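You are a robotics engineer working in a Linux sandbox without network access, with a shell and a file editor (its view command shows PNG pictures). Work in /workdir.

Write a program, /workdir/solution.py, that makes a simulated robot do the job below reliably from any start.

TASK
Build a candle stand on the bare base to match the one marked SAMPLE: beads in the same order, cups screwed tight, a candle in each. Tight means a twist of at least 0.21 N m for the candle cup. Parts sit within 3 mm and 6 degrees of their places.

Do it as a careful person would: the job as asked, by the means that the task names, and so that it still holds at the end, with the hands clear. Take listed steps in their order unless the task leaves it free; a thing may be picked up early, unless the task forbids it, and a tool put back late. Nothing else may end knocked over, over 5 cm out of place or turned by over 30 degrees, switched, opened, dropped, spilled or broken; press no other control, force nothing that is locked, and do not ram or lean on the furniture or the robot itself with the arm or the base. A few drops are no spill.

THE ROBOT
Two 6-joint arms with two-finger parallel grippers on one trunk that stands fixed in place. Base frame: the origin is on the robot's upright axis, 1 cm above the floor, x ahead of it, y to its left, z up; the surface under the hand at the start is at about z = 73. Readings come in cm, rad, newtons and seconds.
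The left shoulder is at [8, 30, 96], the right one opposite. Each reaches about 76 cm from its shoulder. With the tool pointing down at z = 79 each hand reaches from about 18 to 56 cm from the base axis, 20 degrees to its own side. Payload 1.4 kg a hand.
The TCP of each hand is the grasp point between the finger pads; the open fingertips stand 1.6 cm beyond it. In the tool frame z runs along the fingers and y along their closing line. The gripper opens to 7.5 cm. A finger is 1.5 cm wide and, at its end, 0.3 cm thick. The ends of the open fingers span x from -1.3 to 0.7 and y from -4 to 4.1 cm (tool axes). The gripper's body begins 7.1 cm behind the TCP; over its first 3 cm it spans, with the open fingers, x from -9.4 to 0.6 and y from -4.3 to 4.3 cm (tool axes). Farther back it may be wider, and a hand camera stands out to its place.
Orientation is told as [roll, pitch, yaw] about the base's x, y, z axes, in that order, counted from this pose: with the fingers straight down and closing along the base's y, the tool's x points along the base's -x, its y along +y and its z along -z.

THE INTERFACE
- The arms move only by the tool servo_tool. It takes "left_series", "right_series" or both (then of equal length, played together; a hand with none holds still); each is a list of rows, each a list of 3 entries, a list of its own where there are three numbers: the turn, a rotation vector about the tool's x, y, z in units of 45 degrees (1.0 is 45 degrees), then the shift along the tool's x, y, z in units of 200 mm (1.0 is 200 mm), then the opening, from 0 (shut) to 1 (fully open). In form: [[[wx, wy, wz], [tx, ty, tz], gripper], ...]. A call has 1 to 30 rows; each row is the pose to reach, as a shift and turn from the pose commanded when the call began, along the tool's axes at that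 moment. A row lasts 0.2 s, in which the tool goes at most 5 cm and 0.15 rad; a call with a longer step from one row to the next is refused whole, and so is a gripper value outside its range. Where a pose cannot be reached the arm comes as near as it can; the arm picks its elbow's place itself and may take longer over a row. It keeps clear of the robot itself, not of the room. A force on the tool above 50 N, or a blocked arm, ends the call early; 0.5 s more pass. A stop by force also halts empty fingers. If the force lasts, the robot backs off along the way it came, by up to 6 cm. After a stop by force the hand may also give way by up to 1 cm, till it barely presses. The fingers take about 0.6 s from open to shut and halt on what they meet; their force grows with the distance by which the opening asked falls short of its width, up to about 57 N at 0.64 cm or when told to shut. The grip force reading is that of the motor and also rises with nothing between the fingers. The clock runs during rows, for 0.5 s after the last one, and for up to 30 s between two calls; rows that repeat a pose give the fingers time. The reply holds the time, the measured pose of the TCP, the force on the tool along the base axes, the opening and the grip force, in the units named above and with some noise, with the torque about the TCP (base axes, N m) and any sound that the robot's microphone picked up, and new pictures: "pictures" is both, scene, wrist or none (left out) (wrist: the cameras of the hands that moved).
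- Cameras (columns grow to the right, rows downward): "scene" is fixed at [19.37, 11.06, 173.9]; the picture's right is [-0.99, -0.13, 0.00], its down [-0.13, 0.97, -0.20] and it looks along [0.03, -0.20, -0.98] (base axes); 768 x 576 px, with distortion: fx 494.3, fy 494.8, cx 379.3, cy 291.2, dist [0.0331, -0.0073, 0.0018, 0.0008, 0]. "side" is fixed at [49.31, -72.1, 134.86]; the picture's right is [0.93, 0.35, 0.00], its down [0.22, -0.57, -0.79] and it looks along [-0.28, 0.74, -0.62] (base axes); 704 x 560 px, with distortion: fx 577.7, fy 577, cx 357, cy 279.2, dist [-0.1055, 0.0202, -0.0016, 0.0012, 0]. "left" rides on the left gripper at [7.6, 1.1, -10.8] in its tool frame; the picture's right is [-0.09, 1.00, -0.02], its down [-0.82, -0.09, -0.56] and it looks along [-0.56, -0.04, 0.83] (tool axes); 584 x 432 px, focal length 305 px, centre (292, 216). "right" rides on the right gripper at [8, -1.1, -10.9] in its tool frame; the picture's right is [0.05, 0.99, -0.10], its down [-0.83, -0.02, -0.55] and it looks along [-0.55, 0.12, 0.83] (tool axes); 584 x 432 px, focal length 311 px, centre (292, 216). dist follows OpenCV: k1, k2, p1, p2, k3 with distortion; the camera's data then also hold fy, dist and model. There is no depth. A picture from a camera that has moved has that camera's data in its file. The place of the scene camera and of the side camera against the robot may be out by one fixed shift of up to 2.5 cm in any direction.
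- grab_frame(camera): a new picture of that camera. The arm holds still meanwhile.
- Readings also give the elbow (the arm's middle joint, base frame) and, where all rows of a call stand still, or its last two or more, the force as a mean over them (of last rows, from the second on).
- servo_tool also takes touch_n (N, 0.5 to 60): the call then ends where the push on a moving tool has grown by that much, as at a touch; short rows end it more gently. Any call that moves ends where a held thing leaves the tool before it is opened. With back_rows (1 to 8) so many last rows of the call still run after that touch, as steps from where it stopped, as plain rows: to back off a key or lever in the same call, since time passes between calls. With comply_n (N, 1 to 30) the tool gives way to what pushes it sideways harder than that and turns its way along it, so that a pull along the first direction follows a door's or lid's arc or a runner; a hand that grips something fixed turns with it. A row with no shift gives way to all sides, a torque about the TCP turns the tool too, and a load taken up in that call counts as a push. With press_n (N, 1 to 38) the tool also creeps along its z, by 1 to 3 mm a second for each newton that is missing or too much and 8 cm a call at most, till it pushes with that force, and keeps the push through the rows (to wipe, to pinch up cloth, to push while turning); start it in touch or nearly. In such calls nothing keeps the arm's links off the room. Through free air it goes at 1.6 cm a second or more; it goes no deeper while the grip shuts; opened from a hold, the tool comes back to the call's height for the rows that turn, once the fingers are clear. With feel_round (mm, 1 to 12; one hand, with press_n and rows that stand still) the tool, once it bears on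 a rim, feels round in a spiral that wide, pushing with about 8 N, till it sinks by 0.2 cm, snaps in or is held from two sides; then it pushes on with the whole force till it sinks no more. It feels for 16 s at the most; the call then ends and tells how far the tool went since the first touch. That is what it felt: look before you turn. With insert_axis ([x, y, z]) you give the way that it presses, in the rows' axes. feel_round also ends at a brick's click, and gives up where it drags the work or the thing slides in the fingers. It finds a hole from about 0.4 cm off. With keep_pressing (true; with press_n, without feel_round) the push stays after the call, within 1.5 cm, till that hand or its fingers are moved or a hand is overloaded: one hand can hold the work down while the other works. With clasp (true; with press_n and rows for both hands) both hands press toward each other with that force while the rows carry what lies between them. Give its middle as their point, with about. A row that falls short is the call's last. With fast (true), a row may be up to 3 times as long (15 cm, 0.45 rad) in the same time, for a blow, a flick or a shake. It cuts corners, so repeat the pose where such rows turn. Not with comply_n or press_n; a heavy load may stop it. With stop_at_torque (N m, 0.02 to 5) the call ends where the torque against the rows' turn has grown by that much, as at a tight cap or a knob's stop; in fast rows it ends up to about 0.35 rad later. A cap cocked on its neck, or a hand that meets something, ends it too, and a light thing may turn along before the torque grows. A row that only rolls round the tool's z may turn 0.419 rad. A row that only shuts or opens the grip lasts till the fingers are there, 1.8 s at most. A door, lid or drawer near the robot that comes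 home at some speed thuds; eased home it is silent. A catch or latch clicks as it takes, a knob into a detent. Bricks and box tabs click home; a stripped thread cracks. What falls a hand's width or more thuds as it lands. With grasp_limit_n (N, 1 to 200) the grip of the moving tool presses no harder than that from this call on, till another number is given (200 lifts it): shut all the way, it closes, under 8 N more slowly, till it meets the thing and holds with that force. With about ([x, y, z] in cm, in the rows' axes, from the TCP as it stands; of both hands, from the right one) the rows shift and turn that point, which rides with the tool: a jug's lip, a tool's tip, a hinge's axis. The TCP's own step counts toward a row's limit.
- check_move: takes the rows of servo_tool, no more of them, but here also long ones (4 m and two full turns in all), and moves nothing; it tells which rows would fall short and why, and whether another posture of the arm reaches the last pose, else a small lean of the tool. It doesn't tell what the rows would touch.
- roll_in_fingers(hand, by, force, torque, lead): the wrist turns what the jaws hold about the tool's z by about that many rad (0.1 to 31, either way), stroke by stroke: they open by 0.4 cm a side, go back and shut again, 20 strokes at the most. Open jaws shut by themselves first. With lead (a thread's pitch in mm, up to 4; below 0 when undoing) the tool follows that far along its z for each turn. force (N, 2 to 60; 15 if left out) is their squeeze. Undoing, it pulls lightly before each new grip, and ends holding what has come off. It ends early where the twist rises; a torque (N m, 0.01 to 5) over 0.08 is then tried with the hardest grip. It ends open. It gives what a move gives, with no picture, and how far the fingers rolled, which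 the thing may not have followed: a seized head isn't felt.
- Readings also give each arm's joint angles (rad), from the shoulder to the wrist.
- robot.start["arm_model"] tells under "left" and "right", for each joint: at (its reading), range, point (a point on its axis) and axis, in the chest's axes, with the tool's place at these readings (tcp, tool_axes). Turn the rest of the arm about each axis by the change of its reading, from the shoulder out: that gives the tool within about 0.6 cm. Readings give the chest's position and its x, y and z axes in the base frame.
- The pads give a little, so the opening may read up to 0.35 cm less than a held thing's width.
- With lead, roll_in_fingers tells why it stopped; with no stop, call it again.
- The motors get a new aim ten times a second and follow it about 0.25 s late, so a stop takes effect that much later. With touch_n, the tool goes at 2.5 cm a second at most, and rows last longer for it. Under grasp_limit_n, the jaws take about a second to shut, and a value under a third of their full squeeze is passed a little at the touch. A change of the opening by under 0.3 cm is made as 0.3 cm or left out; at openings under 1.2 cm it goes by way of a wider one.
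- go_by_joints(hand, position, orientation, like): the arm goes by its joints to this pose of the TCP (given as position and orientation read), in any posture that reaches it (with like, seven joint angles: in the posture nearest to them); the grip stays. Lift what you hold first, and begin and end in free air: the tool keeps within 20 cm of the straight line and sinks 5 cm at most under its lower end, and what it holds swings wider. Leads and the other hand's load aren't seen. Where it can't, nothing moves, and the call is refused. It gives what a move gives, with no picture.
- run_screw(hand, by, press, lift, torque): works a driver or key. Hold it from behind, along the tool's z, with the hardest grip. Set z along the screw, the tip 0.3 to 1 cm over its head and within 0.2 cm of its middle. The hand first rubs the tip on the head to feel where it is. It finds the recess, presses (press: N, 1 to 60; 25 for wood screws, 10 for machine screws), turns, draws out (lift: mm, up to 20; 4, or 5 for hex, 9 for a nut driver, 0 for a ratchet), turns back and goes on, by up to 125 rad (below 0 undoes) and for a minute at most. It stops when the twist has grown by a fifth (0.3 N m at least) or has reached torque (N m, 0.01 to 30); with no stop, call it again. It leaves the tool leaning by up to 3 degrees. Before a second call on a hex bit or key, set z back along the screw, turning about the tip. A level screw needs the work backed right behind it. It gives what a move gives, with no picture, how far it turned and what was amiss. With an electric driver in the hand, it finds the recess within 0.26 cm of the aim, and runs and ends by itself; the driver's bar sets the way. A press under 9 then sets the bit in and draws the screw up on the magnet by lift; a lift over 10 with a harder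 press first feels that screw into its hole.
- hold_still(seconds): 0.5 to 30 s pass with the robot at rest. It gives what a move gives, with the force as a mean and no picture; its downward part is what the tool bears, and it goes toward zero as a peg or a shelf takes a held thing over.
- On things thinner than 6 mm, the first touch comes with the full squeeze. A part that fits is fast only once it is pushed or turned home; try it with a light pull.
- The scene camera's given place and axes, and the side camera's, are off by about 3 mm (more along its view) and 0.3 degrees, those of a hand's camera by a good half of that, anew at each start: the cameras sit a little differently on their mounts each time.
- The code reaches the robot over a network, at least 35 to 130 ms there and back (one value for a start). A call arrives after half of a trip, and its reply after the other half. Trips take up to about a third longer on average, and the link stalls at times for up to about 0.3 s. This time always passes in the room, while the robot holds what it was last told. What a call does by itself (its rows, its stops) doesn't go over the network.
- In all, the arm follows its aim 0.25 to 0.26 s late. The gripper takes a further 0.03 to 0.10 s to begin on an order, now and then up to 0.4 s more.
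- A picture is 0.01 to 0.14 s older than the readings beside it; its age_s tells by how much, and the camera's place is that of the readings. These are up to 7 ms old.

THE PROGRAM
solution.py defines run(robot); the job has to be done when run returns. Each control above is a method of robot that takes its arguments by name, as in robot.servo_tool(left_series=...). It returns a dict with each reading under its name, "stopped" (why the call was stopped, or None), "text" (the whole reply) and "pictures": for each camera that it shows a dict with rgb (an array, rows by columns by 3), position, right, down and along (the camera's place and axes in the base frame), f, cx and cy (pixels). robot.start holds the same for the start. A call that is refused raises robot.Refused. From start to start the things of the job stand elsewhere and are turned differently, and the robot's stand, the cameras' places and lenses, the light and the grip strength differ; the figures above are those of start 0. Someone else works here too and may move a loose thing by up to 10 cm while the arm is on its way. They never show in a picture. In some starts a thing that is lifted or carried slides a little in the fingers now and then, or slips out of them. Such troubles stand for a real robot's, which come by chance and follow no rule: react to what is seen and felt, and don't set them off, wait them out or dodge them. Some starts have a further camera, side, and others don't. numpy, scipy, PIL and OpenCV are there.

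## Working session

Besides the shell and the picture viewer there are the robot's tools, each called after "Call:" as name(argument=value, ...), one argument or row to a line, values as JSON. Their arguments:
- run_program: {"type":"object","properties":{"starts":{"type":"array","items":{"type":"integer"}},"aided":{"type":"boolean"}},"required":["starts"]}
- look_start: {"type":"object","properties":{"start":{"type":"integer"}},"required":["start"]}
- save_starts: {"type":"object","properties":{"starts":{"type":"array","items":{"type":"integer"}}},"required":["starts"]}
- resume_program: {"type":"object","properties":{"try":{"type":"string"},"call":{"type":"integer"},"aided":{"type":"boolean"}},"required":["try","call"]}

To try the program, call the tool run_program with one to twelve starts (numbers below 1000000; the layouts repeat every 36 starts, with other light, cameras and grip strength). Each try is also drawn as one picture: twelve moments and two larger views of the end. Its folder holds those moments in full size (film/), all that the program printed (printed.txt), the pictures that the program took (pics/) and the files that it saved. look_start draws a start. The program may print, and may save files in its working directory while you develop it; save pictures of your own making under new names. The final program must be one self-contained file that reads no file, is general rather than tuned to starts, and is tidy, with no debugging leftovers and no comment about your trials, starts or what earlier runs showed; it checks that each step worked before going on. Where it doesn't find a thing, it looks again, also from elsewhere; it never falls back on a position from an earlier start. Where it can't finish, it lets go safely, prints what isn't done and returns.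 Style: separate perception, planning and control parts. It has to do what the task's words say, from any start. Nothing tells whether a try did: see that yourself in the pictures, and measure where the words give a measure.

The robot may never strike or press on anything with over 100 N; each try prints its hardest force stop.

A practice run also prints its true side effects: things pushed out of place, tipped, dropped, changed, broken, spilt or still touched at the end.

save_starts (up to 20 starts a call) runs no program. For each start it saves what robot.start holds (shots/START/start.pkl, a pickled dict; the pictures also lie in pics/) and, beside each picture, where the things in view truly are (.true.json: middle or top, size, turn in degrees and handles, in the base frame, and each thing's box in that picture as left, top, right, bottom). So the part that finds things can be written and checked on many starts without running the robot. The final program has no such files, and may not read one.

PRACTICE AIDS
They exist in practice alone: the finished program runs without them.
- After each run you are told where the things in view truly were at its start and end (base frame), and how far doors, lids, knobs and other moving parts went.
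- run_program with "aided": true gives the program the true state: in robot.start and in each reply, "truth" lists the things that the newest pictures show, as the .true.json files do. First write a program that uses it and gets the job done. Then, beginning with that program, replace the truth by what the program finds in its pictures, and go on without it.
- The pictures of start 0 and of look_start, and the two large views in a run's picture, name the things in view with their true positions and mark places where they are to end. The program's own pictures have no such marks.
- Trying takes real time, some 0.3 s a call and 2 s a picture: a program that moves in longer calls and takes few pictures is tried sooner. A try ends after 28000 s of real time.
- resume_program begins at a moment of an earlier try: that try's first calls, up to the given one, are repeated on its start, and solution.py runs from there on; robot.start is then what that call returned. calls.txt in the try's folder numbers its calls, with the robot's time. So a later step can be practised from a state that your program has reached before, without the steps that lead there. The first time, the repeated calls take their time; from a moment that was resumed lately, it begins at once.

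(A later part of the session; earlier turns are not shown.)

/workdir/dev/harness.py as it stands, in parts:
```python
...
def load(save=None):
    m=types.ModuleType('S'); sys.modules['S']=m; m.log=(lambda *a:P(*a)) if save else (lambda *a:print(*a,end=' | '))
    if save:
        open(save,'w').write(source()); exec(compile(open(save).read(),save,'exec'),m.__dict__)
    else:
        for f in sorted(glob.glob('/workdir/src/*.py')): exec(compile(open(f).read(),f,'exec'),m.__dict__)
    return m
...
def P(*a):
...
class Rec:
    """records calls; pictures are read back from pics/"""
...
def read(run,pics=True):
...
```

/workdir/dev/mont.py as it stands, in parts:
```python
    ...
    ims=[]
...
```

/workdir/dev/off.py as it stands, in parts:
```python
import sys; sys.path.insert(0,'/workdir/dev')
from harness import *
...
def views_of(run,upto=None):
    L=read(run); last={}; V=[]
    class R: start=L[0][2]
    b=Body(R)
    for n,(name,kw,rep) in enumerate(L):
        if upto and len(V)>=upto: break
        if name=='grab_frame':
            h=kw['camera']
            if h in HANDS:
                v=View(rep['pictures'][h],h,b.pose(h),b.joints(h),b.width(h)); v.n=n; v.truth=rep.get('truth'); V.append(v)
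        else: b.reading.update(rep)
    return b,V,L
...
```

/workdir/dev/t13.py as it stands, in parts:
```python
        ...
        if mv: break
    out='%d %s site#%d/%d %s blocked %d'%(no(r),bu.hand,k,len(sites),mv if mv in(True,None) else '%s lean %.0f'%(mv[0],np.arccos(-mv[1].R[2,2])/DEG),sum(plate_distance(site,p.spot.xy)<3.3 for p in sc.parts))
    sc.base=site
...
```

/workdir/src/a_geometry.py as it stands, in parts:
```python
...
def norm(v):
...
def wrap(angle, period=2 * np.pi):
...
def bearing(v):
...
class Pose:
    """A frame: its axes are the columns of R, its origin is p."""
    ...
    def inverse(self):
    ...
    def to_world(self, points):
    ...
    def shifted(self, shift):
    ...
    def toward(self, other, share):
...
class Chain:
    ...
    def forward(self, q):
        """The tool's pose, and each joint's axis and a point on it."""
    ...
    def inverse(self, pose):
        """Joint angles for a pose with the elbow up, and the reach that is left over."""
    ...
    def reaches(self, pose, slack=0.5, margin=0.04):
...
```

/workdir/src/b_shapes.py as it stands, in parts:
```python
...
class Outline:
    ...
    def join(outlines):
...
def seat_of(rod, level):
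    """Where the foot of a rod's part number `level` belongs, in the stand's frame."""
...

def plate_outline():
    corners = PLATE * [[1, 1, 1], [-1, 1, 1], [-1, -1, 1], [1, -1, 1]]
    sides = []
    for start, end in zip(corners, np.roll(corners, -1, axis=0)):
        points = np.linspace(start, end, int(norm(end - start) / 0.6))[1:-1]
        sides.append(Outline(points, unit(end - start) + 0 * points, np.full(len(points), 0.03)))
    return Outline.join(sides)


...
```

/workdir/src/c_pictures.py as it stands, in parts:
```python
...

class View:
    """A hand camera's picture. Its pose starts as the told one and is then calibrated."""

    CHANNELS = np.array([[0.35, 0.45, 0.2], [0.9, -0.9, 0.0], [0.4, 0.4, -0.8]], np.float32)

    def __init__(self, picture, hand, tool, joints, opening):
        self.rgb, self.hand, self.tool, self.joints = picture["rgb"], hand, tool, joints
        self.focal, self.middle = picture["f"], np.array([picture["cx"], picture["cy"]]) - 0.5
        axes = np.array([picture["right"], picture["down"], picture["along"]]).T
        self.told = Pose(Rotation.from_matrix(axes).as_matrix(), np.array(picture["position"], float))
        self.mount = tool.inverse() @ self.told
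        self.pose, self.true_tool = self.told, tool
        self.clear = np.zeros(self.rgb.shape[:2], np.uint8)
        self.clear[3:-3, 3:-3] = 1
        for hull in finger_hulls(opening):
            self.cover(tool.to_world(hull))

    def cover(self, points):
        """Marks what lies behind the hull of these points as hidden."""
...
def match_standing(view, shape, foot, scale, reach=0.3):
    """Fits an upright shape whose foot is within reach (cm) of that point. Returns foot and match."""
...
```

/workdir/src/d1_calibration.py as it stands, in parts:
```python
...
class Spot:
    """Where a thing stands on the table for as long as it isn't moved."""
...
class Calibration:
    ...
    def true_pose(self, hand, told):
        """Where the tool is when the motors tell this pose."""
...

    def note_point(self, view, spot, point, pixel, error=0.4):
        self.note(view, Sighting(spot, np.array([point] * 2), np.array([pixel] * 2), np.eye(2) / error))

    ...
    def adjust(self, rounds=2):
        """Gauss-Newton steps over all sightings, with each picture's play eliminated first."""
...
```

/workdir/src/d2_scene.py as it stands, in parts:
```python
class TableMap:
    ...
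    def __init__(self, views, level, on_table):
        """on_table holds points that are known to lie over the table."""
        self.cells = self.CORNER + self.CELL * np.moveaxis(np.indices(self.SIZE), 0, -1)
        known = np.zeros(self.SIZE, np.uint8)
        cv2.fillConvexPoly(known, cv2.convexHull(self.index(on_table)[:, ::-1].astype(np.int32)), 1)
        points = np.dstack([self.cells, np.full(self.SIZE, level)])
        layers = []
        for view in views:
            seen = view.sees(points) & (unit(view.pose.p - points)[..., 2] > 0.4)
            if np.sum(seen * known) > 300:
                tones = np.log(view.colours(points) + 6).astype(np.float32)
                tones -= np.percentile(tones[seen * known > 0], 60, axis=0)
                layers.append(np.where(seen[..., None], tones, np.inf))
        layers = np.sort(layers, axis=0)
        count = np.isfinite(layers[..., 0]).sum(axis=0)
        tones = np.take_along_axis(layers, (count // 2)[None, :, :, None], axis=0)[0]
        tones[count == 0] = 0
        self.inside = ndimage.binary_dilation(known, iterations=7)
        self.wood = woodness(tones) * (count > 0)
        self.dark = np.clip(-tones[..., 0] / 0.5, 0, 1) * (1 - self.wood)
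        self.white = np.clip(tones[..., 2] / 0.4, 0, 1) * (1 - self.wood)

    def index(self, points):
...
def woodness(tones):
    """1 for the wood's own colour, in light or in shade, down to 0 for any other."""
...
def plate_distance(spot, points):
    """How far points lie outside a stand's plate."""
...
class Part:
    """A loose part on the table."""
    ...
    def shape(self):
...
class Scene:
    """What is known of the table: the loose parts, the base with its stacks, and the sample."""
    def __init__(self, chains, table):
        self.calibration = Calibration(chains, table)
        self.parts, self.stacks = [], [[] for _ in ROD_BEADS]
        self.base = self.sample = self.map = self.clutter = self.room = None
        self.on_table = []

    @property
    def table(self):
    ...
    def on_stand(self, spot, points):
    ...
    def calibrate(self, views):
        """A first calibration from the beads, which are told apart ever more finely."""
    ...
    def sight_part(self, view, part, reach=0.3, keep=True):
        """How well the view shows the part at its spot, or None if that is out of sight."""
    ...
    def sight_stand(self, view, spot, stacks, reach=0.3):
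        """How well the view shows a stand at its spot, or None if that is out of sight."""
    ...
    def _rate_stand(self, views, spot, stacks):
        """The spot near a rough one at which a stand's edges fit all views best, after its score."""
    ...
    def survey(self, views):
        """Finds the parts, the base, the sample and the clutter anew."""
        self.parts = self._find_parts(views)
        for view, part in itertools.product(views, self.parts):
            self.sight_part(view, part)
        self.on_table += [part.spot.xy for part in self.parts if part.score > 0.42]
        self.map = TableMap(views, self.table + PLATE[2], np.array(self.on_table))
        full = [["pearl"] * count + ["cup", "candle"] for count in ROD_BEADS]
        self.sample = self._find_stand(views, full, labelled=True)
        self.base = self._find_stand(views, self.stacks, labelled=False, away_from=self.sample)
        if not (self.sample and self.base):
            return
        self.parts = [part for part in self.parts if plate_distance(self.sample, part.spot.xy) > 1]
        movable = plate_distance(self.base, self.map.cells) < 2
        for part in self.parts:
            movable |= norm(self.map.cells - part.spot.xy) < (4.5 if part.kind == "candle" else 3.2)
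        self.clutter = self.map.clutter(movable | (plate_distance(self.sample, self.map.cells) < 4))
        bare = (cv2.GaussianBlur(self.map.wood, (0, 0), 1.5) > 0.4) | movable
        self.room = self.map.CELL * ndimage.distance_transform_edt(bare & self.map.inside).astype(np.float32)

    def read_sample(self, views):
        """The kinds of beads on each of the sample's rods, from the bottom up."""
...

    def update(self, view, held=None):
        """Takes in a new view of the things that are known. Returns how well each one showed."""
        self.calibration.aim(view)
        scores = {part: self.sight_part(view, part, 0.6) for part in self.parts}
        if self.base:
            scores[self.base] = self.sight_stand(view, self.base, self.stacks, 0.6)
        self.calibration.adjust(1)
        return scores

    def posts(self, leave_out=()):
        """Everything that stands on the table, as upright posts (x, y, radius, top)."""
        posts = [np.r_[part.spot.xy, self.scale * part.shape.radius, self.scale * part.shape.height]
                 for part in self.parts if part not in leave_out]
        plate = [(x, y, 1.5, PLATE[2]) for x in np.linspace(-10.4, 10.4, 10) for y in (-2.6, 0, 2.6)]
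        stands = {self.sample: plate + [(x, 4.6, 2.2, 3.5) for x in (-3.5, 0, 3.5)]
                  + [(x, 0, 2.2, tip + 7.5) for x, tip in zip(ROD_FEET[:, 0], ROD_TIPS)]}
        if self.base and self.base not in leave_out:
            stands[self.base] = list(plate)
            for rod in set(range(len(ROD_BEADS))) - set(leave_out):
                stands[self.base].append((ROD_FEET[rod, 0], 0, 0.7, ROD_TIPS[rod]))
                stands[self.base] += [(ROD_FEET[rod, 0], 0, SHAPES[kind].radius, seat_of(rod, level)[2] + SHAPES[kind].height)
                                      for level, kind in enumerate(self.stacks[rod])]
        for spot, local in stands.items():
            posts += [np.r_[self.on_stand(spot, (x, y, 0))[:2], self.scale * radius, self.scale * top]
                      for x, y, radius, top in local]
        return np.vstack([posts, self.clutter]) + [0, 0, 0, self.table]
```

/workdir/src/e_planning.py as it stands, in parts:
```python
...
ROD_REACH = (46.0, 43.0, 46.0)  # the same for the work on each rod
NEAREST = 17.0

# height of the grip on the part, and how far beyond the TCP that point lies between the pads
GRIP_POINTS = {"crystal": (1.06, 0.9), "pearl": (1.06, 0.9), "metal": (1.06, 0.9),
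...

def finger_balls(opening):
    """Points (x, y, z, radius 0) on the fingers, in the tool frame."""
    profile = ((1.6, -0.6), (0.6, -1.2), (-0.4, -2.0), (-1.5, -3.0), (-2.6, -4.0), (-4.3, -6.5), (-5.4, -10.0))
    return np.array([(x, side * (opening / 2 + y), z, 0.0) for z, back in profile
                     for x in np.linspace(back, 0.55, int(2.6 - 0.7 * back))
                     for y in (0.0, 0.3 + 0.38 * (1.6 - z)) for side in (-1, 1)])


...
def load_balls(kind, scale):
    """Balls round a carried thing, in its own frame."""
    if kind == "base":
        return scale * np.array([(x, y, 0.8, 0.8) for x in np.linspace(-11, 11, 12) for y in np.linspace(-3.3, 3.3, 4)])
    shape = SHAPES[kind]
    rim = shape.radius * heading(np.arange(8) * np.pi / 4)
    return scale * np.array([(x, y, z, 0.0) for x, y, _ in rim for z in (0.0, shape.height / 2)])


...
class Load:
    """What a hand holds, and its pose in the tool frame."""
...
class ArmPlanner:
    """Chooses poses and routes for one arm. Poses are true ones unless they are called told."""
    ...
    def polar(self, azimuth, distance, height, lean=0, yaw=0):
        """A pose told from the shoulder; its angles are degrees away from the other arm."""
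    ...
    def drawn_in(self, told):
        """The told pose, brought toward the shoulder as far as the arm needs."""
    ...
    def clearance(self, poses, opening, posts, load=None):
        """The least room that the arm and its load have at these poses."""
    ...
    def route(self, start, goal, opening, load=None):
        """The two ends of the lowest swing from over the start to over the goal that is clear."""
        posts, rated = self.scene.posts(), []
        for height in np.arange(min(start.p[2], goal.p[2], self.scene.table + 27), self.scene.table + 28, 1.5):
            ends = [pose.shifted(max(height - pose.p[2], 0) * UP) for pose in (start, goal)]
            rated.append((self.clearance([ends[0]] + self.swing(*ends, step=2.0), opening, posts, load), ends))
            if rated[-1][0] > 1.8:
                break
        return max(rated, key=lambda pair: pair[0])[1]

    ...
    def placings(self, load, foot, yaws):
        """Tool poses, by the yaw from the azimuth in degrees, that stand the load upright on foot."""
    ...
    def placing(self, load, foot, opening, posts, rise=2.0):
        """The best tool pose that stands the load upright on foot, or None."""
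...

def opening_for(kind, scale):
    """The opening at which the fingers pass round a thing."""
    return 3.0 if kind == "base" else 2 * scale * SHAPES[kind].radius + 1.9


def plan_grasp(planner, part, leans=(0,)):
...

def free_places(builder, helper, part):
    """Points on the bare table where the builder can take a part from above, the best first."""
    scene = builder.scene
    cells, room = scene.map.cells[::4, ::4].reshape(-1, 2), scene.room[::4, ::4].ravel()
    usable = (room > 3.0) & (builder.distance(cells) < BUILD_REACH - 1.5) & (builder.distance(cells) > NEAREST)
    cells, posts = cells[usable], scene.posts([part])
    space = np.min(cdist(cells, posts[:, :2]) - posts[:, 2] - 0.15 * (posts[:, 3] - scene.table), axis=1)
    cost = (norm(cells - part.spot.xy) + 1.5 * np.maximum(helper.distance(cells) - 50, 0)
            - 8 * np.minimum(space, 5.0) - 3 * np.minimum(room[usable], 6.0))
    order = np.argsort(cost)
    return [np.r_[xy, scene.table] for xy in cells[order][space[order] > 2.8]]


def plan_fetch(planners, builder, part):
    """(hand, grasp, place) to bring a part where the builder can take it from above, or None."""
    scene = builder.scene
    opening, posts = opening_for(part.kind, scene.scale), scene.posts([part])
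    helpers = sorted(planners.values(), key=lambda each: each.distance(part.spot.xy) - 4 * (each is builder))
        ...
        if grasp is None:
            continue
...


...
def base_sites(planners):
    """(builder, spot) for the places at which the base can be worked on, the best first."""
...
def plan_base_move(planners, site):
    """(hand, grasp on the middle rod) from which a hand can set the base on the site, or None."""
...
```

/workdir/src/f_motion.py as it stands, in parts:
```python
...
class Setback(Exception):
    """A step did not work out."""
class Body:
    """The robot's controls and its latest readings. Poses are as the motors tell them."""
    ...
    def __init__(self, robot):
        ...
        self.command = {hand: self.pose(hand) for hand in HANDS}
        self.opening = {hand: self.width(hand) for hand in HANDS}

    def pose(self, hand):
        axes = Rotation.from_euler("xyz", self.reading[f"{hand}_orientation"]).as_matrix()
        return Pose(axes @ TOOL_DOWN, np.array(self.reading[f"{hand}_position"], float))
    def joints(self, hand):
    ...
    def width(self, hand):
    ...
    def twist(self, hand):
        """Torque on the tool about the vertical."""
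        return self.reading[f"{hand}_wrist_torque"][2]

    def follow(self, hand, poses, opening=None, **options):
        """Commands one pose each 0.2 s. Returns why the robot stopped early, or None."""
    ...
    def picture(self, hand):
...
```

```bash
cd /workdir && python3 - <<'E'
import re
def sub(f,a,b,c=1):
    s=open(f).read(); assert a in s,(f,a); open(f,'w').write(s.replace(a,b,c))
sub('src/c_pictures.py','''    def __init__(self, picture, hand, tool, joints, opening):
        self.rgb, self.hand, self.tool, self.joints = picture["rgb"], hand, tool, joints''','''    def __init__(self, picture, hand, mount, joints, opening):
        self.rgb, self.hand, self.mount, self.joints = picture["rgb"], hand, mount, joints''')
sub('src/c_pictures.py','''        axes = np.array([picture["right"], picture["down"], picture["along"]]).T
        self.told = Pose(Rotation.from_matrix(axes).as_matrix(), np.array(picture["position"], float))
        self.mount = tool.inverse() @ self.told
        self.pose, self.true_tool = self.told, tool
''','''        self.pose = camera_pose(picture)
        self.tool = self.true_tool = self.pose @ mount.inverse()
''')
sub('src/c_pictures.py','self.cover(tool.to_world(hull))','self.cover(self.tool.to_world(hull))')
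sub('src/c_pictures.py','class View:','''def camera_pose(picture):
    axes = np.array([picture["right"], picture["down"], picture["along"]]).T
    return Pose(Rotation.from_matrix(axes).as_matrix(), np.array(picture["position"], float))


class View:''')
sub('src/f_motion.py','''        self.opening = {hand: self.width(hand) for hand in HANDS}
''','''        self.opening = {hand: self.width(hand) for hand in HANDS}
        self.mounts = {hand: self.pose(hand).inverse() @ camera_pose(robot.start["pictures"][hand])
                       for hand in HANDS}
''')
sub('dev/off.py',"h,b.pose(h),b.joints(h)","h,b.mounts[h],b.joints(h)")
E
cat > dev/ed.py <<'E'
def sub(f,a,b,c=1):
    f='/workdir/'+f if '/' in f else [x for x in __import__('glob').glob('/workdir/src/%s*.py'%f)][0]
    s=open(f).read(); assert a in s,(f,a); open(f,'w').write(s.replace(a,b,c))
def cut(f,a,b,new):
    f='/workdir/'+f if '/' in f else [x for x in __import__('glob').glob('/workdir/src/%s*.py'%f)][0]
    s=open(f).read(); i=s.index(a); j=s.index(b,i+1) if b else len(s); open(f,'w').write(s[:i]+new+s[j:])
E
python3 - <<'E'
import pickle,json,glob
print(json.load(open('/workdir/shots/0/pics/000_scene.true.json'))['things'][:20:4])
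import numpy as np
for n in range(36):
    s=pickle.load(open('/workdir/shots/%d/start.pkl'%n,'rb'))
    assert 'left' in s['pictures'] and 'right' in s['pictures']
E
tail -30 runs/008_start36/printed.txt | cut -c1-300; ls runs/008_start36
```

```text
[{'name': 'bare stand base', 'centre': [33.8, -7.1, 78.6], 'size': [23.5, 7.8, 11.0], 'yaw': -99.0, 'tilt': 0, 'foot_top_z': [73.0, 84.1], 'box': [285, 233, 356, 352]}, {'name': 'metal bead', 'centre': [35.8, 9.3, 74.1], 'size': [2.8, 2.8, 2.2], 'yaw': 10.0, 'tilt': 0, 'foot_top_z': [73.0, 75.2], 'box': [291, 364, 305, 378]}, {'name': 'wax candle', 'centre': [24.7, -16.2, 76.4], 'size': [2.9, 2.9, 6.6], 'yaw': -149.0, 'tilt': 0, 'foot_top_z': [73.0, 79.7], 'box': [363, 240, 379, 262]}, {'name': 'candle cup', 'centre': [37.0, -34.3, 74.4], 'size': [3.8, 3.8, 2.6], 'yaw': 68.0, 'tilt': 0, 'foot_top_z': [73.0, 75.7], 'box': [316, 155, 334, 176]}]
calls.txt
film
film.png
log.pkl
out.txt
pics
printed.txt
solution.py
```

```bash
cd /workdir && python3 - <<'E'
import sys; sys.path.insert(0,'dev')
from ed import *
cut('d2','    def update(self, view','    def posts(','''    def update(self, view):
        """Takes in a new view of the things that are known. Returns how well each one showed."""
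        self.calibration.aim(view)
        scores = {part: self.sight_part(view, part, 0.6) for part in self.parts}
        if self.base:
            scores[self.base] = self.sight_stand(view, self.base, self.stacks, 0.6)
        self.recent.append(view)
        if len(self.recent) > 20:
            self.calibration.forget(self.recent.pop(0))
        self.calibration.adjust()
        return scores

    def loosen_base(self):
        """Leaves the base's spot to the next views, as a touch may have shifted it."""
        self.base = Spot(self.base.xy, self.base.yaw)

''')
sub('d2','        self.on_table = []\n','        self.on_table, self.recent = [], []\n')
sub('d1','    def note_point(','''    def forget(self, view):
        self.sightings.pop(view, None)
        self.play.pop(view, None)

    def note_point(''')
sub('d2','''        self.inside = ndimage.binary_dilation(known, iterations=7)
        self.wood = woodness(tones) * (count > 0)
''','''        self.beyond = self.CELL * ndimage.distance_transform_edt(known == 0)
        self.wood = woodness(tones) * (count > 0)
''')
sub('d2','''        bare = (cv2.GaussianBlur(self.map.wood, (0, 0), 1.5) > 0.4) | movable
        self.room = self.map.CELL * ndimage.distance_transform_edt(bare & self.map.inside).astype(np.float32)
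''','''        wood = cv2.GaussianBlur(self.map.wood, (0, 0), 1.5)
        bare = np.where(self.map.beyond < 2, movable | (wood > 0.4), (wood > 0.65) & (self.map.beyond < 14))
        bare |= plate_distance(self.base, self.map.cells) < 1.5
        self.room = self.map.CELL * ndimage.distance_transform_edt(bare).astype(np.float32)
''')
sub('d2','''        self.parts = [part for part in self.parts if plate_distance(self.sample, part.spot.xy) > 1]
''','''        self.parts = [part for part in self.parts
                      if min(plate_distance(stand, part.spot.xy) for stand in (self.sample, self.base)) > 0.8]
''')
E
cat > src/g_arm.py <<'E'
class Arm:
    """One arm's moves and looks, in true poses."""

    WIND_UP = np.array([0.02, 0.0, 0.0, 0.0, 0.03, 0.03])  # joint turns that take up the friction one way

    def __init__(self, body, planner):
        self.body, self.planner = body, planner
        self.hand, self.scene, self.chain = planner.hand, planner.scene, planner.chain
        self.load = None
        self.lag = np.zeros(6)  # how far the joints come to rest off their command
        self.play = Pose(np.eye(3), np.zeros(3))  # how far the last view stood off the calibration

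    @property
    def pose(self):
        return self.play @ self.scene.calibration.true_pose(self.hand, self.body.pose(self.hand))

    @property
    def width(self):
        return self.body.width(self.hand)

    def told(self, pose):
        return self.planner.told(self.play.inverse() @ pose)

    def aim(self, pose, wind_up=0.0):
        """The command that brings the tool to rest at this pose."""
        told = self.told(pose)
        q = self.chain.inverse(told)[0]
        led = self.chain.forward(q - self.lag + wind_up * self.WIND_UP)[0]
        return self.planner.drawn_in(led @ self.chain.forward(q)[0].inverse() @ told)

    def command(self, aims, step=3.0, spin=0.14, **options):
        """Goes straight from one command to the next. Returns why the robot stopped, or None."""
        rows = []
        for start, end in itertools.pairwise([self.body.command[self.hand], *aims]):
            distance, angle = start.gap(end)
            count = int(max(distance / step, angle / spin)) + 1
            rows += [start.toward(end, (k + 1) / count) for k in range(count)]
        return self.body.follow(self.hand, rows, **options)

    def move(self, poses, **options):
        stopped = self.command([self.aim(pose) for pose in poses], **options)
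        if stopped:
            raise Setback(f"the {self.hand} arm stopped: {stopped}")

    def set_jaws(self, opening, squeeze=200):
        self.command([self.body.command[self.hand]] * 2, opening=opening, grasp_limit_n=squeeze)

    def travel(self, goal, opening=None):
        """Goes up, across and down to the goal, clear of everything on the table."""
        over_start, over_goal = self.planner.route(self.pose, goal, max(opening or 0, self.width), self.load)
        self.move([over_start, over_start, *self.planner.swing(over_start, over_goal), over_goal, goal],
                  step=3.8, opening=opening)

    def learn_lag(self, goal, gain):
        miss = self.chain.inverse(self.body.pose(self.hand))[0] - self.chain.inverse(self.told(goal))[0]
        self.lag = np.clip(self.lag + gain * miss, -0.12, 0.12)

    def settle(self, goal, tolerance, tries=4):
        """Comes down on the goal, always the same way, till the fingertips rest within tolerance."""
        above = goal.shifted(1.8 * UP)
        for attempt in range(tries):
            stopped = self.command([self.aim(above), self.aim(above, 1), self.aim(above, 1), self.aim(above),
                                    self.aim(goal)], step=1.0)
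            if stopped:
                raise Setback(f"the {self.hand} arm stopped: {stopped}")
            miss = self.pose.to_world(2 * UP) - goal.to_world(2 * UP)
            self.learn_lag(goal, 0.5 if attempt else 0.7)
            log('    settle', miss, self.lag / DEG)  #DBG
            if norm(miss * [1, 1, 0.5]) < tolerance:
                break

    def snap(self):
        return View(self.body.picture(self.hand), self.hand, self.body.mounts[self.hand],
                    self.body.joints(self.hand), self.width)

    def look(self):
        """Takes a view into the scene. Returns it, and how well each known thing showed."""
        view = self.snap()
        self.scene.calibration.aim(view)
        clear = view.clear.copy()
        if self.load:
            view.cover((view.true_tool @ self.load.pose).to_world(1.06 * load_balls(self.load.kind, self.scene.scale)[:, :3]))
        scores = self.scene.update(view)
        view.clear = clear
        self.play = view.true_tool @ self.scene.calibration.true_pose(self.hand, view.tool).inverse()
        probe('look', self, view, scores)  #DBG
        return view, scores

    def pick(self, part, grasp):
        """Takes a part off the table and notes how it sits between the fingers."""
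        scene, opening = self.scene, opening_for(part.kind, self.scene.scale)
        reach = grasp.p - scene.foot(part.spot)
        self.travel(self.planner.drawn_in(grasp.shifted((9.0 - reach[2]) * UP)), opening)
        for tolerance in (0.25, 0.15, 0.15):
            if (self.look()[1][part] or 0) < 0.3:
                raise Setback(f"the {part.kind} is not where it was")
            grasp = Pose(grasp.R, scene.foot(part.spot) + reach)
            if norm(self.pose.p - grasp.p) < 0.22:
                break
            self.settle(grasp, tolerance, 3)
        foot, width = scene.foot(part.spot), 2 * scene.scale * part.shape.radius
        self.set_jaws(0.0, SQUEEZES[part.kind])
        scene.parts.remove(part)
        log('  width %.2f of %.2f' % (self.width, width))  #DBG
        if not -0.5 < self.width - width < 0.25:
            raise Setback(f"the fingers missed the {part.kind}")
        self.load = Load(part.kind, self.pose.inverse() @ Pose(np.eye(3), foot))
        view = self.look()[0]
        foot, match = match_standing(view, part.shape, foot, scene.scale, 0.4)
        self.load.pose = view.true_tool.inverse() @ Pose(np.eye(3), foot)
        log('  held', self.load.pose.p, '%.2f' % match.score)  #DBG

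    def let_go(self, rise):
        """Opens the fingers and draws them straight up."""
        here = self.pose
        self.set_jaws(self.width + 1.9)
        self.load = None
        self.move([here.shifted(rise * UP)], step=1.5)

    def put(self, place):
        """Stands the part in the hand on the table."""
        scene, kind = self.scene, self.load.kind
        pose = self.planner.placing(self.load, place, opening_for(kind, scene.scale), scene.posts())
        if pose is None:
            raise Setback(f"there is no room to put the {kind} down")
        self.travel(pose.shifted(4 * UP))
        self.look()
        pose = pose.shifted((scene.table - (pose @ self.load.pose).p[2]) * UP)
        self.settle(pose.shifted(0.4 * UP), 0.25, 2)
        self.move([pose.shifted(-0.12 * UP)], step=0.3)
        part = Part(kind, Spot((self.pose @ self.load.pose).p[:2]))
        self.let_go(4.0)
        scene.parts.append(part)
        if (self.look()[1][part] or 0) < 0.3:
            raise Setback(f"the {kind} doesn't stand where it was put")

    def move_base(self, grasp, site):
        """Carries the base by its middle rod to the site."""
        scene = self.scene
        hold = scene.calibration.frame(scene.base).inverse() @ grasp
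        self.travel(self.planner.drawn_in(grasp.shifted(5 * UP)), opening_for("base", 1))
        for tolerance in (0.25, 0.15):
            if (self.look()[1][scene.base] or 0) < 0.35:
                raise Setback("the base is not where it was")
            self.settle(scene.calibration.frame(scene.base) @ hold, tolerance, 3)
        self.set_jaws(0.0)
        log('  width %.2f' % self.width)  #DBG
        if not 0.12 < self.width < 0.8:
            raise Setback("the fingers missed the rod")
        start, end = (scene.calibration.frame(spot) @ hold for spot in (scene.base, site))
        scene.base, self.load, unloaded = None, Load("base", hold.inverse()), self.lag
        for _ in range(3):
            self.move([start.shifted(2 * UP)], step=1.0)
            self.learn_lag(start.shifted(2 * UP), 0.9)
            log('    lift', self.pose.p - start.p, self.lag / DEG)  #DBG
        self.look()  #DBG
        self.travel(end.shifted(2.5 * UP))
        self.learn_lag(end.shifted(2.5 * UP), 0.9)
        log('    there', self.pose.p - end.p, self.lag / DEG)  #DBG
        self.look()  #DBG
        self.move([end], step=0.5)
        self.lag = unloaded
        self.move([end], step=0.5)
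        log('    down', self.pose.p - end.p)  #DBG
        frame = self.pose @ self.load.pose
        self.let_go(5.5)
        scene.base = Spot(frame.p[:2], bearing(frame.R[:, 0]))
        view = self.snap()
        scene.calibration.aim(view)
        scene.base = scene._rate_stand([view], scene.base, scene.stacks)[1]
        log('    base', scene.base.xy - site.xy, (scene.base.yaw - site.yaw) / DEG)  #DBG
        if (self.look()[1][scene.base] or 0) < 0.35:
            raise Setback("the base doesn't stand where it was put")


class Builder:
    """The work on the stand, done by one arm with the fingers straight down."""

    def __init__(self, arm):
        self.arm, self.scene, self.planner = arm, arm.scene, arm.planner

    def sight_base(self):
        self.scene.loosen_base()
        view, scores = self.arm.look()
        if (scores[self.scene.base] or 0) < 0.35:
            raise Setback("the base is not where it was")

    def insert(self, rod):
        """Brings the part in the hand onto the rod's tip, or into its cup."""
        arm, scene, load = self.arm, self.scene, self.arm.load
        mouth = mouth_of(rod, len(scene.stacks[rod]))
        yaw = self.planner.stacking_yaw(load, rod)

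        def over(height, aside=np.zeros(3)):
            pose = self.planner.placings(load, scene.on_stand(scene.base, mouth) + height * UP, [yaw])[yaw]
            return pose.shifted(pose.R @ aside)

        def offset():
            return over(0).R.T @ ((arm.pose @ load.pose).p - scene.on_stand(scene.base, mouth))

        arm.travel(over(3.2))
        self.sight_base()
        for aside in [(0, 0), (0, 0), (1, 0), (-1, 0), (0, 1), (0, -1), (2, 0), (-2, 0), (1, 1), (-1, 1), (1, -1), (-1, -1)]:
            aside = 0.13 * np.r_[aside, 0]
            for _ in range(3):
                arm.settle(over(0.45, aside), 0.07, 5)
                self.sight_base()
                log('   poised', offset())  #DBG
                if norm((offset() - aside)[:2]) < 0.09:
                    break
            poised = arm.pose
            start = arm.body.command[arm.hand]
            down = arm.aim(poised.shifted((offset()[2] - 0.85) * UP)) @ arm.aim(poised).inverse() @ start
            arm.command([down], step=0.35)
            before = offset()
            self.sight_base()
            log('  peck', load.kind, before, offset())  #DBG
            if offset()[2] > (0.25 if load.kind == "cup" else 0.45):
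                return over
            arm.move([poised.shifted(UP)], step=0.7)
        raise Setback(f"the {load.kind} doesn't go on")

    def lower(self, rod, over):
        scene = self.scene
        level = len(scene.stacks[rod])
        way = scene.scale * (mouth_of(rod, level) - seat_of(rod, level))[2]
        way = min(way + (0.6 if self.arm.load.kind == "candle" else -0.1), LONGEST_PASS)
        self.arm.move([over(-height) for height in np.linspace(0.85, way, int(way) + 1)[1:]], step=1.0)
        log('  lowered', self.arm.pose.p - over(-way).p)  #DBG
        scene.stacks[rod].append(self.arm.load.kind)
        self.arm.let_go(way + 2.5)
        self.sight_base()

    def screw(self, rod):
        arm, scene = self.arm, self.scene
        seat = seat_of(rod, ROD_BEADS[rod])
        held = arm.load
        height = (arm.pose @ held.pose).p[2] - scene.on_stand(scene.base, seat)[2]
        yaw = wrap(bearing(-arm.pose.R[:, 0]) - self.planner.azimuth(arm.pose.p)) / DEG
        most, least = self.planner.stroke_range(held, rod)
        scene.stacks[rod].append("cup")

        def poses(yaws, height):
            foot = scene.on_stand(scene.base, seat) + height * UP
            return list(self.planner.placings(held, foot, yaws).values())

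        def state():
            r = arm.body.reading
            return '%.0f' % (wrap(bearing(-arm.pose.R[:, 0]) - self.planner.azimuth(arm.pose.p)) / DEG), (arm.pose @ held.pose).p - scene.on_stand(scene.base, seat), r[arm.hand + '_force'], r[arm.hand + '_wrist_torque'], arm.width

        total = 0
        log('  screw', yaw, most, least, height)
        arm.set_jaws(0.0, 45)
        for stroke in range(9):
            if yaw > least + 10:
                yaws = np.linspace(yaw, least, int((yaw - least) / 7.5) + 2)
                stopped = arm.command([arm.aim(p) for p in poses(yaws, height - 0.35)], stop_at_torque=0.12)
                log('   stroke', stopped, *state())
                end = float(state()[0])
                total += yaw - end
                height = max(height - (yaw - end) / 3600, 0)
                if stopped and total > 800:
                    break
            arm.set_jaws(arm.width + 1.6)
            arm.load = None
            arm.move(poses(np.linspace(float(state()[0]), most, 12), height), spin=0.4, fast=True)
            self.sight_base()
            arm.move(poses([most], height))
            log('   back', *state())
            arm.set_jaws(0.0, 45)
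            arm.load, yaw = held, most
        log('  total', total)
        arm.set_jaws(arm.width + 1.6)
        arm.load = None
        arm.move(poses(np.linspace(float(state()[0]), most, 12), height), spin=0.4, fast=True)
        self.sight_base()
        arm.move(poses([most], height))
        arm.set_jaws(0.0, 200)
        arm.load = held
        y0 = scene.base.yaw
        for yaw in np.arange(most, least, -8):
            arm.move(poses([yaw], height - 2.5))
            log('   tighten', yaw, *state())
            if abs(arm.body.twist(arm.hand)) > (1.5 if rod == 1 else 0.55):
                break
        arm.move(poses([float(state()[0])], height))
        arm.let_go(4)
        self.sight_base()
        log('  base turned', (scene.base.yaw - y0) / DEG)
E
cat > src/h_job.py <<'E'
class Job:
    """Takes the steps that the stand still needs, and looks again after each setback."""

    # azimuth, distance from the shoulder, lean and yaw of the hands for the survey
    OUTLOOKS = ((24, 31, 5, 10), (10, 24, 0, 0), (-22, 24, 0, -20), (-52, 26, 0, 15), (-35, 33, 0, 70),
                (-48, 38, 10, 0), (-32, 42, 18, 10), (-8, 42, 18, -15), (12, 37, 8, -10), (-18, 34, 5, 5),
                (0, 32, 0, -70))

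    def __init__(self, robot):
        self.body = Body(robot)
        self.scene = Scene(self.body.chains, 74.0)
        self.planners = {hand: ArmPlanner(hand, self.scene, self.body.mounts[hand]) for hand in HANDS}
        self.arms = {hand: Arm(self.body, self.planners[hand]) for hand in HANDS}
        self.wanted = self.builder = self.active = None

    def rest(self, arm):
        return arm.planner.polar(30, 24, 99)

    def use(self, hand):
        """The arm of that hand, once the other one is out of the way."""
        if self.active and self.active.hand != hand:
            self.active.travel(self.rest(self.active))
        self.active = self.arms.get(hand)
        return self.active

    def survey(self):
        def swing(arm, goal):
            arm.move(arm.planner.swing(arm.pose, goal), step=3.8, opening=FULL_OPENING)

        scene, views = self.scene, []
        for arm in self.arms.values():
            if arm.pose.p[2] < 96:
                arm.move([arm.pose.shifted((97 - arm.pose.p[2]) * UP)])
        for arm in self.arms.values():
            swing(arm, self.rest(arm))
        for arm in self.arms.values():
            for azimuth, distance, lean, yaw in self.OUTLOOKS:
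                swing(arm, arm.planner.polar(azimuth, distance, 98, lean, yaw))
                views.append(arm.snap())
            swing(arm, self.rest(arm))
        self.active = None
        if self.wanted is None:
            scene.calibrate(views)
        for view in views:
            scene.calibration.aim(view)
        scene.survey(views)
        if not (scene.base and scene.sample):
            raise Setback("the base and the sample weren't both found")
        if self.wanted is None:
            self.wanted = [beads + ["cup", "candle"] for beads in scene.read_sample(views)]
        probe('survey', self)  #DBG

    def fetch(self, part, planner, keep_off=None):
        plan = plan_fetch(self.planners, planner, part, keep_off)
        if plan is None:
            raise Setback(f"no hand can get at the {part.kind}")
        hand, grasp, place = plan
        log('FETCH', part.kind, hand, part.spot.xy, place, 'lean %.0f' % (np.arccos(min(1, -grasp.R[2, 2])) / DEG))  #DBG
        self.use(hand).pick(part, grasp)
        self.active.put(place)

    def site_base(self):
        """Has the base stand where one arm can work on all of its rods."""
        scene = self.scene
        for planner, site in base_sites(self.planners)[:30]:
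            if site is scene.base:
                self.builder = Builder(self.arms[planner.hand])
                return
            if plan_base_move(self.planners, site):
                for part in [part for part in scene.parts if plate_distance(site, part.spot.xy) < 3.3]:
                    self.fetch(part, planner, site)
                hand, grasp = plan_base_move(self.planners, site)
                log('BASE', hand, scene.base, site, 'lean %.0f' % (np.arccos(min(1, -grasp.R[2, 2])) / DEG))  #DBG
                self.use(hand).move_base(grasp, site)
                return
        raise Setback("the base can't be brought within reach")

    def missing(self):
        """(rod, kind) of the parts that aren't on yet: beads, cups, then candles, the middle rod last."""
        steps = [(rod, kind) for rod in (0, 2, 1) for kind in self.wanted[rod][len(self.scene.stacks[rod]):]]
        return sorted(steps, key=lambda step: (step[1] == "candle", step[1] == "cup"))

    def add_part(self, rod, kind):
        planner = self.builder.planner
        parts = sorted((part for part in self.scene.parts if part.kind == kind),
                       key=lambda part: planner.distance(part.spot.xy))
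        if not parts:
            raise Setback(f"no {kind} was found")
        for part in parts:
            if grasp := plan_grasp(planner, part):
                break
        else:
            return self.fetch(parts[0], planner)
        log('ADD', rod, kind, planner.hand, part.spot.xy, 't %.0f' % self.body.reading['t'])  #DBG
        self.use(planner.hand).pick(part, grasp)
        over = self.builder.insert(rod)
        if kind == "cup":
            self.builder.screw(rod)
        else:
            self.builder.lower(rod, over)

    def run(self):
        self.survey()
        while not self.builder:
            self.site_base()
        while self.missing():
            self.add_part(*self.missing()[0])
        self.use(None)


def run(robot):
    Job(robot).run()
E
python3 - <<'E'
import sys; sys.path.insert(0,'/workdir/dev')
from ed import *
sub('b_','def plate_outline():','''def mouth_of(rod, level):
    """Where that part's foot goes in: at the rod's tip, or at the cup's rim."""
    if level > ROD_BEADS[rod]:
        return seat_of(rod, ROD_BEADS[rod]) + CUP.height * UP
    return ROD_FEET[rod] + ROD_TIPS[rod] * UP


def plate_outline():''')
sub('e_','NEAREST = 17.0\n','''NEAREST = 17.0
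LONGEST_PASS = 6.6  # how far a bead can be led down a rod before the rod's tip nears the gripper's body
''')
sub('e_','''

def finger_balls''','''SQUEEZES = {"crystal": 25, "pearl": 25, "metal": 25, "cup": 25, "candle": 20}  # N


def finger_balls''')
sub('e_','for z in (0.0, shape.height / 2)])','for z in (0.0, shape.height)])')
sub('e_','''            ends = [pose.shifted(max(height - pose.p[2], 0) * UP) for pose in (start, goal)]
''','''            ends = [self.drawn_in(pose.shifted(max(height - pose.p[2], 0) * UP)) for pose in (start, goal)]
''')
sub('e_','''

def opening_for''','''
    def _room_on_rod(self, load, rod, yaws):
        """The hand's room at each yaw while it sets the load on a rod; below 0 if out of reach."""
        scene, level = self.scene, len(self.scene.stacks[rod])
        mouth, seat = scene.on_stand(scene.base, [mouth_of(rod, level), seat_of(rod, level)])
        way, posts = min(mouth[2] - seat[2], LONGEST_PASS), scene.posts([rod])
        posts = posts[posts[:, 3] > scene.table + 1.1 * PLATE[2]]
        opening, rooms = opening_for(load.kind, scene.scale), []
        for pose in self.placings(load, mouth, yaws).values():
            within = self.reaches(pose, 0.5 if load.kind == "cup" else 2.5)
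            rooms.append(self.clearance([pose, pose.shifted(-way * UP)], opening, posts) if within else -9.0)
        return np.array(rooms)

    def stacking_yaw(self, load, rod):
        yaws = np.arange(-90, 91, 15)
        return yaws[np.argmax(np.minimum(self._room_on_rod(load, rod, yaws), 2.0) - np.abs(yaws) / 100)]

    def stroke_range(self, load, rod):
        """The first and last yaw of the longest turn that the hand can give a cup."""
        yaws = np.arange(100, -101, -10)
        runs = ndimage.label(self._room_on_rod(load, rod, yaws) > 1.0)[0]
        longest = yaws[runs == 1 + np.argmax(np.bincount(runs, minlength=2)[1:])]
        return (longest[0], longest[-1]) if len(longest) > 4 else None


def opening_for''')
sub('e_','def free_places(builder, helper, part):','def free_places(builder, helper, part, keep_off=None):')
sub('e_','''    cells, posts = cells[usable], scene.posts([part])
''','''    if keep_off:
        usable &= plate_distance(keep_off, cells) > 4.5
    cells, posts = cells[usable], scene.posts([part])
''')
sub('e_','def plan_fetch(planners, builder, part):','def plan_fetch(planners, builder, part, keep_off=None):')
sub('e_','free_places(builder, helper, part)\n','free_places(builder, helper, part, keep_off)\n')
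sub('dev/harness.py',"    if save:\n","    m.probe=lambda *a:None\n    if save:\n")
E
cat > dev/live.py <<'E'
import sys; sys.path.insert(0,'/workdir/dev')
from harness import *
S=load('built.py')
from S import *
def main(robot,body=None):
    r=Rec(robot); vf=open('views.pkl','wb'); prev={}
    def probe(what,*a):
        if what=='look':
            arm,v,scores=a; sc=arm.scene
            low=['%s%s %.2f'%(p.kind[:3],np.round(p.spot.xy).astype(int),s) for p,s in scores.items() if p is not sc.base and s is not None and s<.3]
            b=scores.get(sc.base)
            P('   look #%d'%r.n,'base',b if b is None else '%.2f'%b,'n',sum(s is not None for s in scores.values()),'play',v.true_tool.p-sc.calibration.true_pose(arm.hand,v.tool).p,'tb %.2f sc %.3f'%(sc.table,sc.scale),*low)
            pickle.dump(dict(n=r.n,hand=arm.hand,pose=v.pose,true_tool=v.true_tool,load=arm.load,table=sc.table,scale=sc.scale,base=sc.base,sample=sc.sample,stacks=sc.stacks,parts=sc.parts,fn=[f.name for f in traceback.extract_stack()[-5:-1]]),vf); vf.flush()
        if what=='survey':
            j=a[0]; sc=j.scene
            P('SURVEY #%d'%r.n,len(sc.parts),' '.join('%s%.2f'%(p.kind[:2],p.score) for p in sc.parts),'/'.join(''.join((k or '?')[0] for k in w) for w in j.wanted),'tb %.2f sc %.3f'%(sc.table,sc.scale))
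    S.probe=probe; t=time.time()
    try: (body or S.run)(r)
    except Exception: P(traceback.format_exc()[-1500:])
    P('END calls %d t %.0f real %.0f'%(r.n,r.last['t'],time.time()-t))
E
cat > solution.py <<'E'
import sys; sys.path.insert(0,'/workdir/dev')
import live
def run(robot): live.main(robot)
E
cp solution.py dev/stub.py; cd /tmp && python3 -c "
import sys; sys.path.insert(0,'/workdir/dev'); import off"
```

```text
(no output)
```

Call:
run_program(
  starts=[0,41,44],
  aided=true,
)

```text
start 0: the program ran to its end; ended at 95 s after 51 calls; force stops 0; side effects: none; picture: runs/011_start0/film.png
truly, at the start (base frame, cm): bare stand base middle [33.8, -7.1, 78.6], turned -99.0 degrees; crystal bead middle [47.8, 12.1, 74.1], turned -46.0 degrees; pearl bead middle [23.2, 0.3, 74.1], turned -117.0 degrees; wax candle middle [18.6, -22.3, 76.4], turned -17.0 degrees; metal bead middle [35.8, 9.3, 74.1], turned 10.0 degrees; pearl bead middle [25.8, 12.9, 74.1], turned -120.0 degrees; crystal bead middle [22.9, -34.9, 74.1], turned -149.0 degrees; metal bead middle [53.8, -0.8, 74.1], turned 74.0 degrees; wax candle middle [24.7, -16.2, 76.4], turned -149.0 degrees; crystal bead middle [31.3, 11.8, 74.1], turned -114.0 degrees; pearl bead middle [35.1, 27.7, 74.1], turned -128.0 degrees; wax candle middle [48.6, -19.7, 76.4], turned -65.0 degrees; candle cup middle [37.0, -34.3, 74.4], turned 68.0 degrees; candle cup middle [56.3, 5.2, 74.4], turned 112.0 degrees; candle cup middle [39.5, 16.5, 74.4], turned -111.0 degrees; earring box middle [45.7, 44.2, 73.9], turned -86.0 degrees
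truly, at the end (base frame, cm): bare stand base middle [33.8, -7.1, 78.6], turned -99.0 degrees; crystal bead middle [47.8, 12.1, 74.1], turned -46.0 degrees; pearl bead middle [23.2, 0.3, 74.1], turned -117.0 degrees; wax candle middle [18.6, -22.3, 76.4], turned -17.0 degrees; metal bead middle [35.8, 9.3, 74.1], turned 10.0 degrees; pearl bead middle [25.8, 12.9, 74.1], turned -120.0 degrees; crystal bead middle [22.9, -34.9, 74.1], turned -149.0 degrees; metal bead middle [53.8, -0.8, 74.1], turned 74.0 degrees; wax candle middle [24.7, -16.2, 76.4], turned -149.0 degrees; crystal bead middle [31.3, 11.8, 74.1], turned -114.0 degrees; pearl bead middle [35.1, 27.7, 74.1], turned -128.0 degrees; wax candle middle [48.6, -19.7, 76.4], turned -65.0 degrees; candle cup middle [37.0, -34.3, 74.4], turned 68.0 degrees; candle cup middle [56.3, 5.2, 74.4], turned 112.0 degrees; candle cup middle [39.5, 16.5, 74.4], turned -111.0 degrees; earring box middle [45.7, 44.2, 73.9], turned -86.0 degrees

start 41: the program ran to its end; ended at 125 s after 70 calls; force stops 0; side effects: the hand isn't clear of cs base; picture: runs/011_start41/film.png
truly, at the start (base frame, cm): bare stand base middle [61.9, 1.3, 78.6], turned -75.0 degrees; crystal bead middle [59.6, 20.6, 74.4], turned -150.0 degrees; pearl bead middle [35.0, -8.3, 74.4], turned -19.0 degrees; wax candle middle [39.9, -14.5, 76.5], turned 5.0 degrees; metal bead middle [35.2, 25.2, 74.4], turned 180.0 degrees; pearl bead middle [55.9, 36.8, 74.4], turned -34.0 degrees; crystal bead middle [50.1, -19.2, 74.4], turned 153.0 degrees; metal bead middle [39.6, -29.8, 74.4], turned -78.0 degrees; wax candle middle [67.7, -12.2, 76.5], turned -97.0 degrees; crystal bead middle [47.5, -13.7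, 74.4], turned -11.0 degrees; pearl bead middle [33.0, 18.8, 74.4], turned 152.0 degrees; wax candle middle [42.9, -0.3, 76.5], turned 33.0 degrees; candle cup middle [34.1, 6.6, 74.6], turned -102.0 degrees; candle cup middle [47.1, 20.4, 74.6], turned -102.0 degrees; candle cup middle [43.9, 14.7, 74.6], turned -1.0 degrees; earring box middle [43.3, 50.4, 74.2], turned -46.0 degrees
truly, at the end (base frame, cm): bare stand base middle [42.5, 32.2, 78.6], turned -24.0 degrees; crystal bead middle [59.6, 20.6, 74.4], turned -150.0 degrees; pearl bead middle [35.0, -8.3, 74.4], turned -19.0 degrees; wax candle middle [39.9, -14.5, 76.5], turned 5.0 degrees; metal bead middle [35.2, 25.2, 74.4], turned 180.0 degrees; pearl bead middle [55.9, 36.8, 74.4], turned -34.0 degrees; crystal bead middle [50.1, -19.2, 74.4], turned 153.0 degrees; metal bead middle [39.6, -29.8, 74.4], turned -78.0 degrees; wax candle middle [67.7, -12.2, 76.5], turned -97.0 degrees; crystal bead middle [47.5, -13.7, 74.4], turned -11.0 degrees; pearl bead middle [33.0, 18.8, 74.4], turned 152.0 degrees; wax candle middle [42.9, -0.3, 76.5], turned 33.0 degrees; candle cup middle [34.1, 6.6, 74.6], turned -102.0 degrees; candle cup middle [47.1, 20.4, 74.6], turned -102.0 degrees; candle cup middle [43.9, 14.7, 74.6], turned -1.0 degrees; earring box middle [43.3, 50.4, 74.2], turned -46.0 degrees

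start 44: the program ran to its end; ended at 143 s after 82 calls; force stops 0; side effects: cs bead20 is still touched; picture: runs/011_start44/film.png
truly, at the start (base frame, cm): bare stand base middle [46.8, 3.4, 78.3], turned 86.0 degrees; crystal bead middle [63.1, 33.6, 74.0], turned 157.0 degrees; pearl bead middle [29.4, -3.3, 74.0], turned -88.0 degrees; wax candle middle [40.2, -25.3, 76.2], turned 107.0 degrees; metal bead middle [30.9, 38.7, 74.0], turned 22.0 degrees; pearl bead middle [37.2, -4.3, 74.0], turned 14.0 degrees; crystal bead middle [57.1, -2.5, 74.0], turned 53.0 degrees; metal bead middle [56.3, 22.0, 74.0], turned -152.0 degrees; wax candle middle [56.0, 3.4, 76.2], turned 135.0 degrees; crystal bead middle [31.6, 28.1, 74.0], turned -102.0 degrees; pearl bead middle [32.0, 16.2, 74.0], turned -96.0 degrees; wax candle middle [52.7, -26.4, 76.2], turned -166.0 degrees; candle cup middle [60.5, -11.0, 74.3], turned 16.0 degrees; candle cup middle [34.7, 4.5, 74.3], turned 109.0 degrees; candle cup middle [52.9, 28.5, 74.3], turned -101.0 degrees
truly, at the end (base frame, cm): bare stand base middle [43.7, 14.2, 78.3], turned 96.0 degrees; crystal bead middle [63.1, 33.6, 74.0], turned 157.0 degrees; pearl bead middle [29.4, -3.3, 74.0], turned -88.0 degrees; wax candle middle [40.2, -25.3, 76.2], turned 107.0 degrees; metal bead middle [30.9, 38.7, 74.0], turned 22.0 degrees; pearl bead middle [37.2, -4.3, 74.0], turned 14.0 degrees; crystal bead middle [57.1, -2.5, 74.0], turned 53.0 degrees; metal bead middle [56.3, 22.0, 74.0], turned -152.0 degrees; wax candle middle [56.0, 3.4, 76.2], turned 135.0 degrees; crystal bead middle [44.6, 5.9, 80.9], turned -131.0 degrees; pearl bead middle [32.0, 16.2, 74.0], turned -96.0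 degrees; wax candle middle [52.7, -26.4, 76.2], turned -166.0 degrees; candle cup middle [60.5, -11.0, 74.3], turned 16.0 degrees; candle cup middle [34.7, 4.5, 74.3], turned 109.0 degrees; candle cup middle [52.9, 28.5, 74.3], turned -101.0 degrees; sample candle stand middle [74.7, -6.6, 81.7], turned -84.0 degrees
```

```bash
cd /workdir && for d in runs/011_*; do echo == $d; wc -l $d/out.txt; grep -v -e settle -e 'look #' $d/out.txt | cut -c1-170 | tail -25; done
```

```text
== runs/011_start0
29 runs/011_start0/out.txt
stand 0.51
plate False [0.63]
stand 0.60
SURVEY #48 14 ca0.73 ca0.72 ca0.69 pe0.66 me0.63 me0.63 pe0.62 cr0.62 pe0.61 cr0.59 cu0.58 cu0.57 cr0.54 cu0.50 cpcc/mpcmcc/cpcc tb 73.18 sc 1.014
ADD 0 crystal right [ 22.84 -34.6 ] t 63
  #51 TEXT ["right hand out of reach, approached as far as the arm can: row 11 (row 11: the arm would meet the robot's body; short by 0.6 cm and 0.0 rad)"]
Traceback (most recent call last):
  File "/workdir/dev/live.py", line 18, in main
    try: (body or S.run)(r)
         ~~~~~~~~~~~~~~~^^^
  File "built.py", line 1667, in run
    Job(robot).run()
    ~~~~~~~~~~~~~~^^
  File "built.py", line 1662, in run
    self.add_part(*self.missing()[0])
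    ~~~~~~~~~~~~~^^^^^^^^^^^^^^^^^^^^
  File "built.py", line 1650, in add_part
    self.use(planner.hand).pick(part, grasp)
    ~~~~~~~~~~~~~~~~~~~~~~~~~~~^^^^^^^^^^^^^
  File "built.py", line 1364, in pick
    raise Setback(f"the {self.hand} arm stopped: {stopped}")
S.Setback: the right arm stopped: the arm fell short

END calls 51 t 95 real 91
== runs/011_start41
46 runs/011_start41/out.txt
    lift [-0.51  0.33 -0.13] [ 0.15  0.79  0.75 -0.18 -0.15 -0.09]
    lift [-0.65  0.39 -0.02] [ 0.08  2.18  1.12  0.37 -0.31 -0.22]
    lift [-0.95  0.43  0.09] [ 0.05  3.35  1.4   1.89 -0.56 -0.11]
    there [-1.06 -0.29  2.77] [ 0.38  1.59  1.83  4.72 -0.88 -0.3 ]
    down [-0.41  0.05 -0.28]
stand 0.00
    base [-1.84 -1.23] -6.013076900994102
Traceback (most recent call last):
  File "/workdir/dev/live.py", line 18, in main
    try: (body or S.run)(r)
         ~~~~~~~~~~~~~~~^^^
  File "built.py", line 1667, in run
    Job(robot).run()
    ~~~~~~~~~~~~~~^^
  File "built.py", line 1660, in run
    self.site_base()
    ~~~~~~~~~~~~~~^^
  File "built.py", line 1629, in site_base
    self.use(hand).move_base(grasp, site)
    ~~~~~~~~~~~~~~~~~~~~~~~~^^^^^^^^^^^^^
  File "built.py", line 1437, in move_base
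    raise Setback("the base doesn't stand where it was put")
S.Setback: the base doesn't stand where it was put

END calls 70 t 125 real 113
== runs/011_start44
57 runs/011_start44/out.txt
stand 0.48
    base [0.34 0.07] 0.12134440363651196
ADD 0 crystal left [30.82 28.3 ] t 120
  width 2.57 of 2.71
  held [-0.01  0.05  1.93] 0.56
Traceback (most recent call last):
  File "/workdir/dev/live.py", line 18, in main
    try: (body or S.run)(r)
         ~~~~~~~~~~~~~~~^^^
  File "built.py", line 1667, in run
    Job(robot).run()
    ~~~~~~~~~~~~~~^^
  File "built.py", line 1662, in run
    self.add_part(*self.missing()[0])
    ~~~~~~~~~~~~~^^^^^^^^^^^^^^^^^^^^
  File "built.py", line 1651, in add_part
    over = self.builder.insert(rod)
  File "built.py", line 1471, in insert
    self.sight_base()
    ~~~~~~~~~~~~~~~^^
  File "built.py", line 1450, in sight_base
    raise Setback("the base is not where it was")
S.Setback: the base is not where it was

END calls 82 t 143 real 125
```

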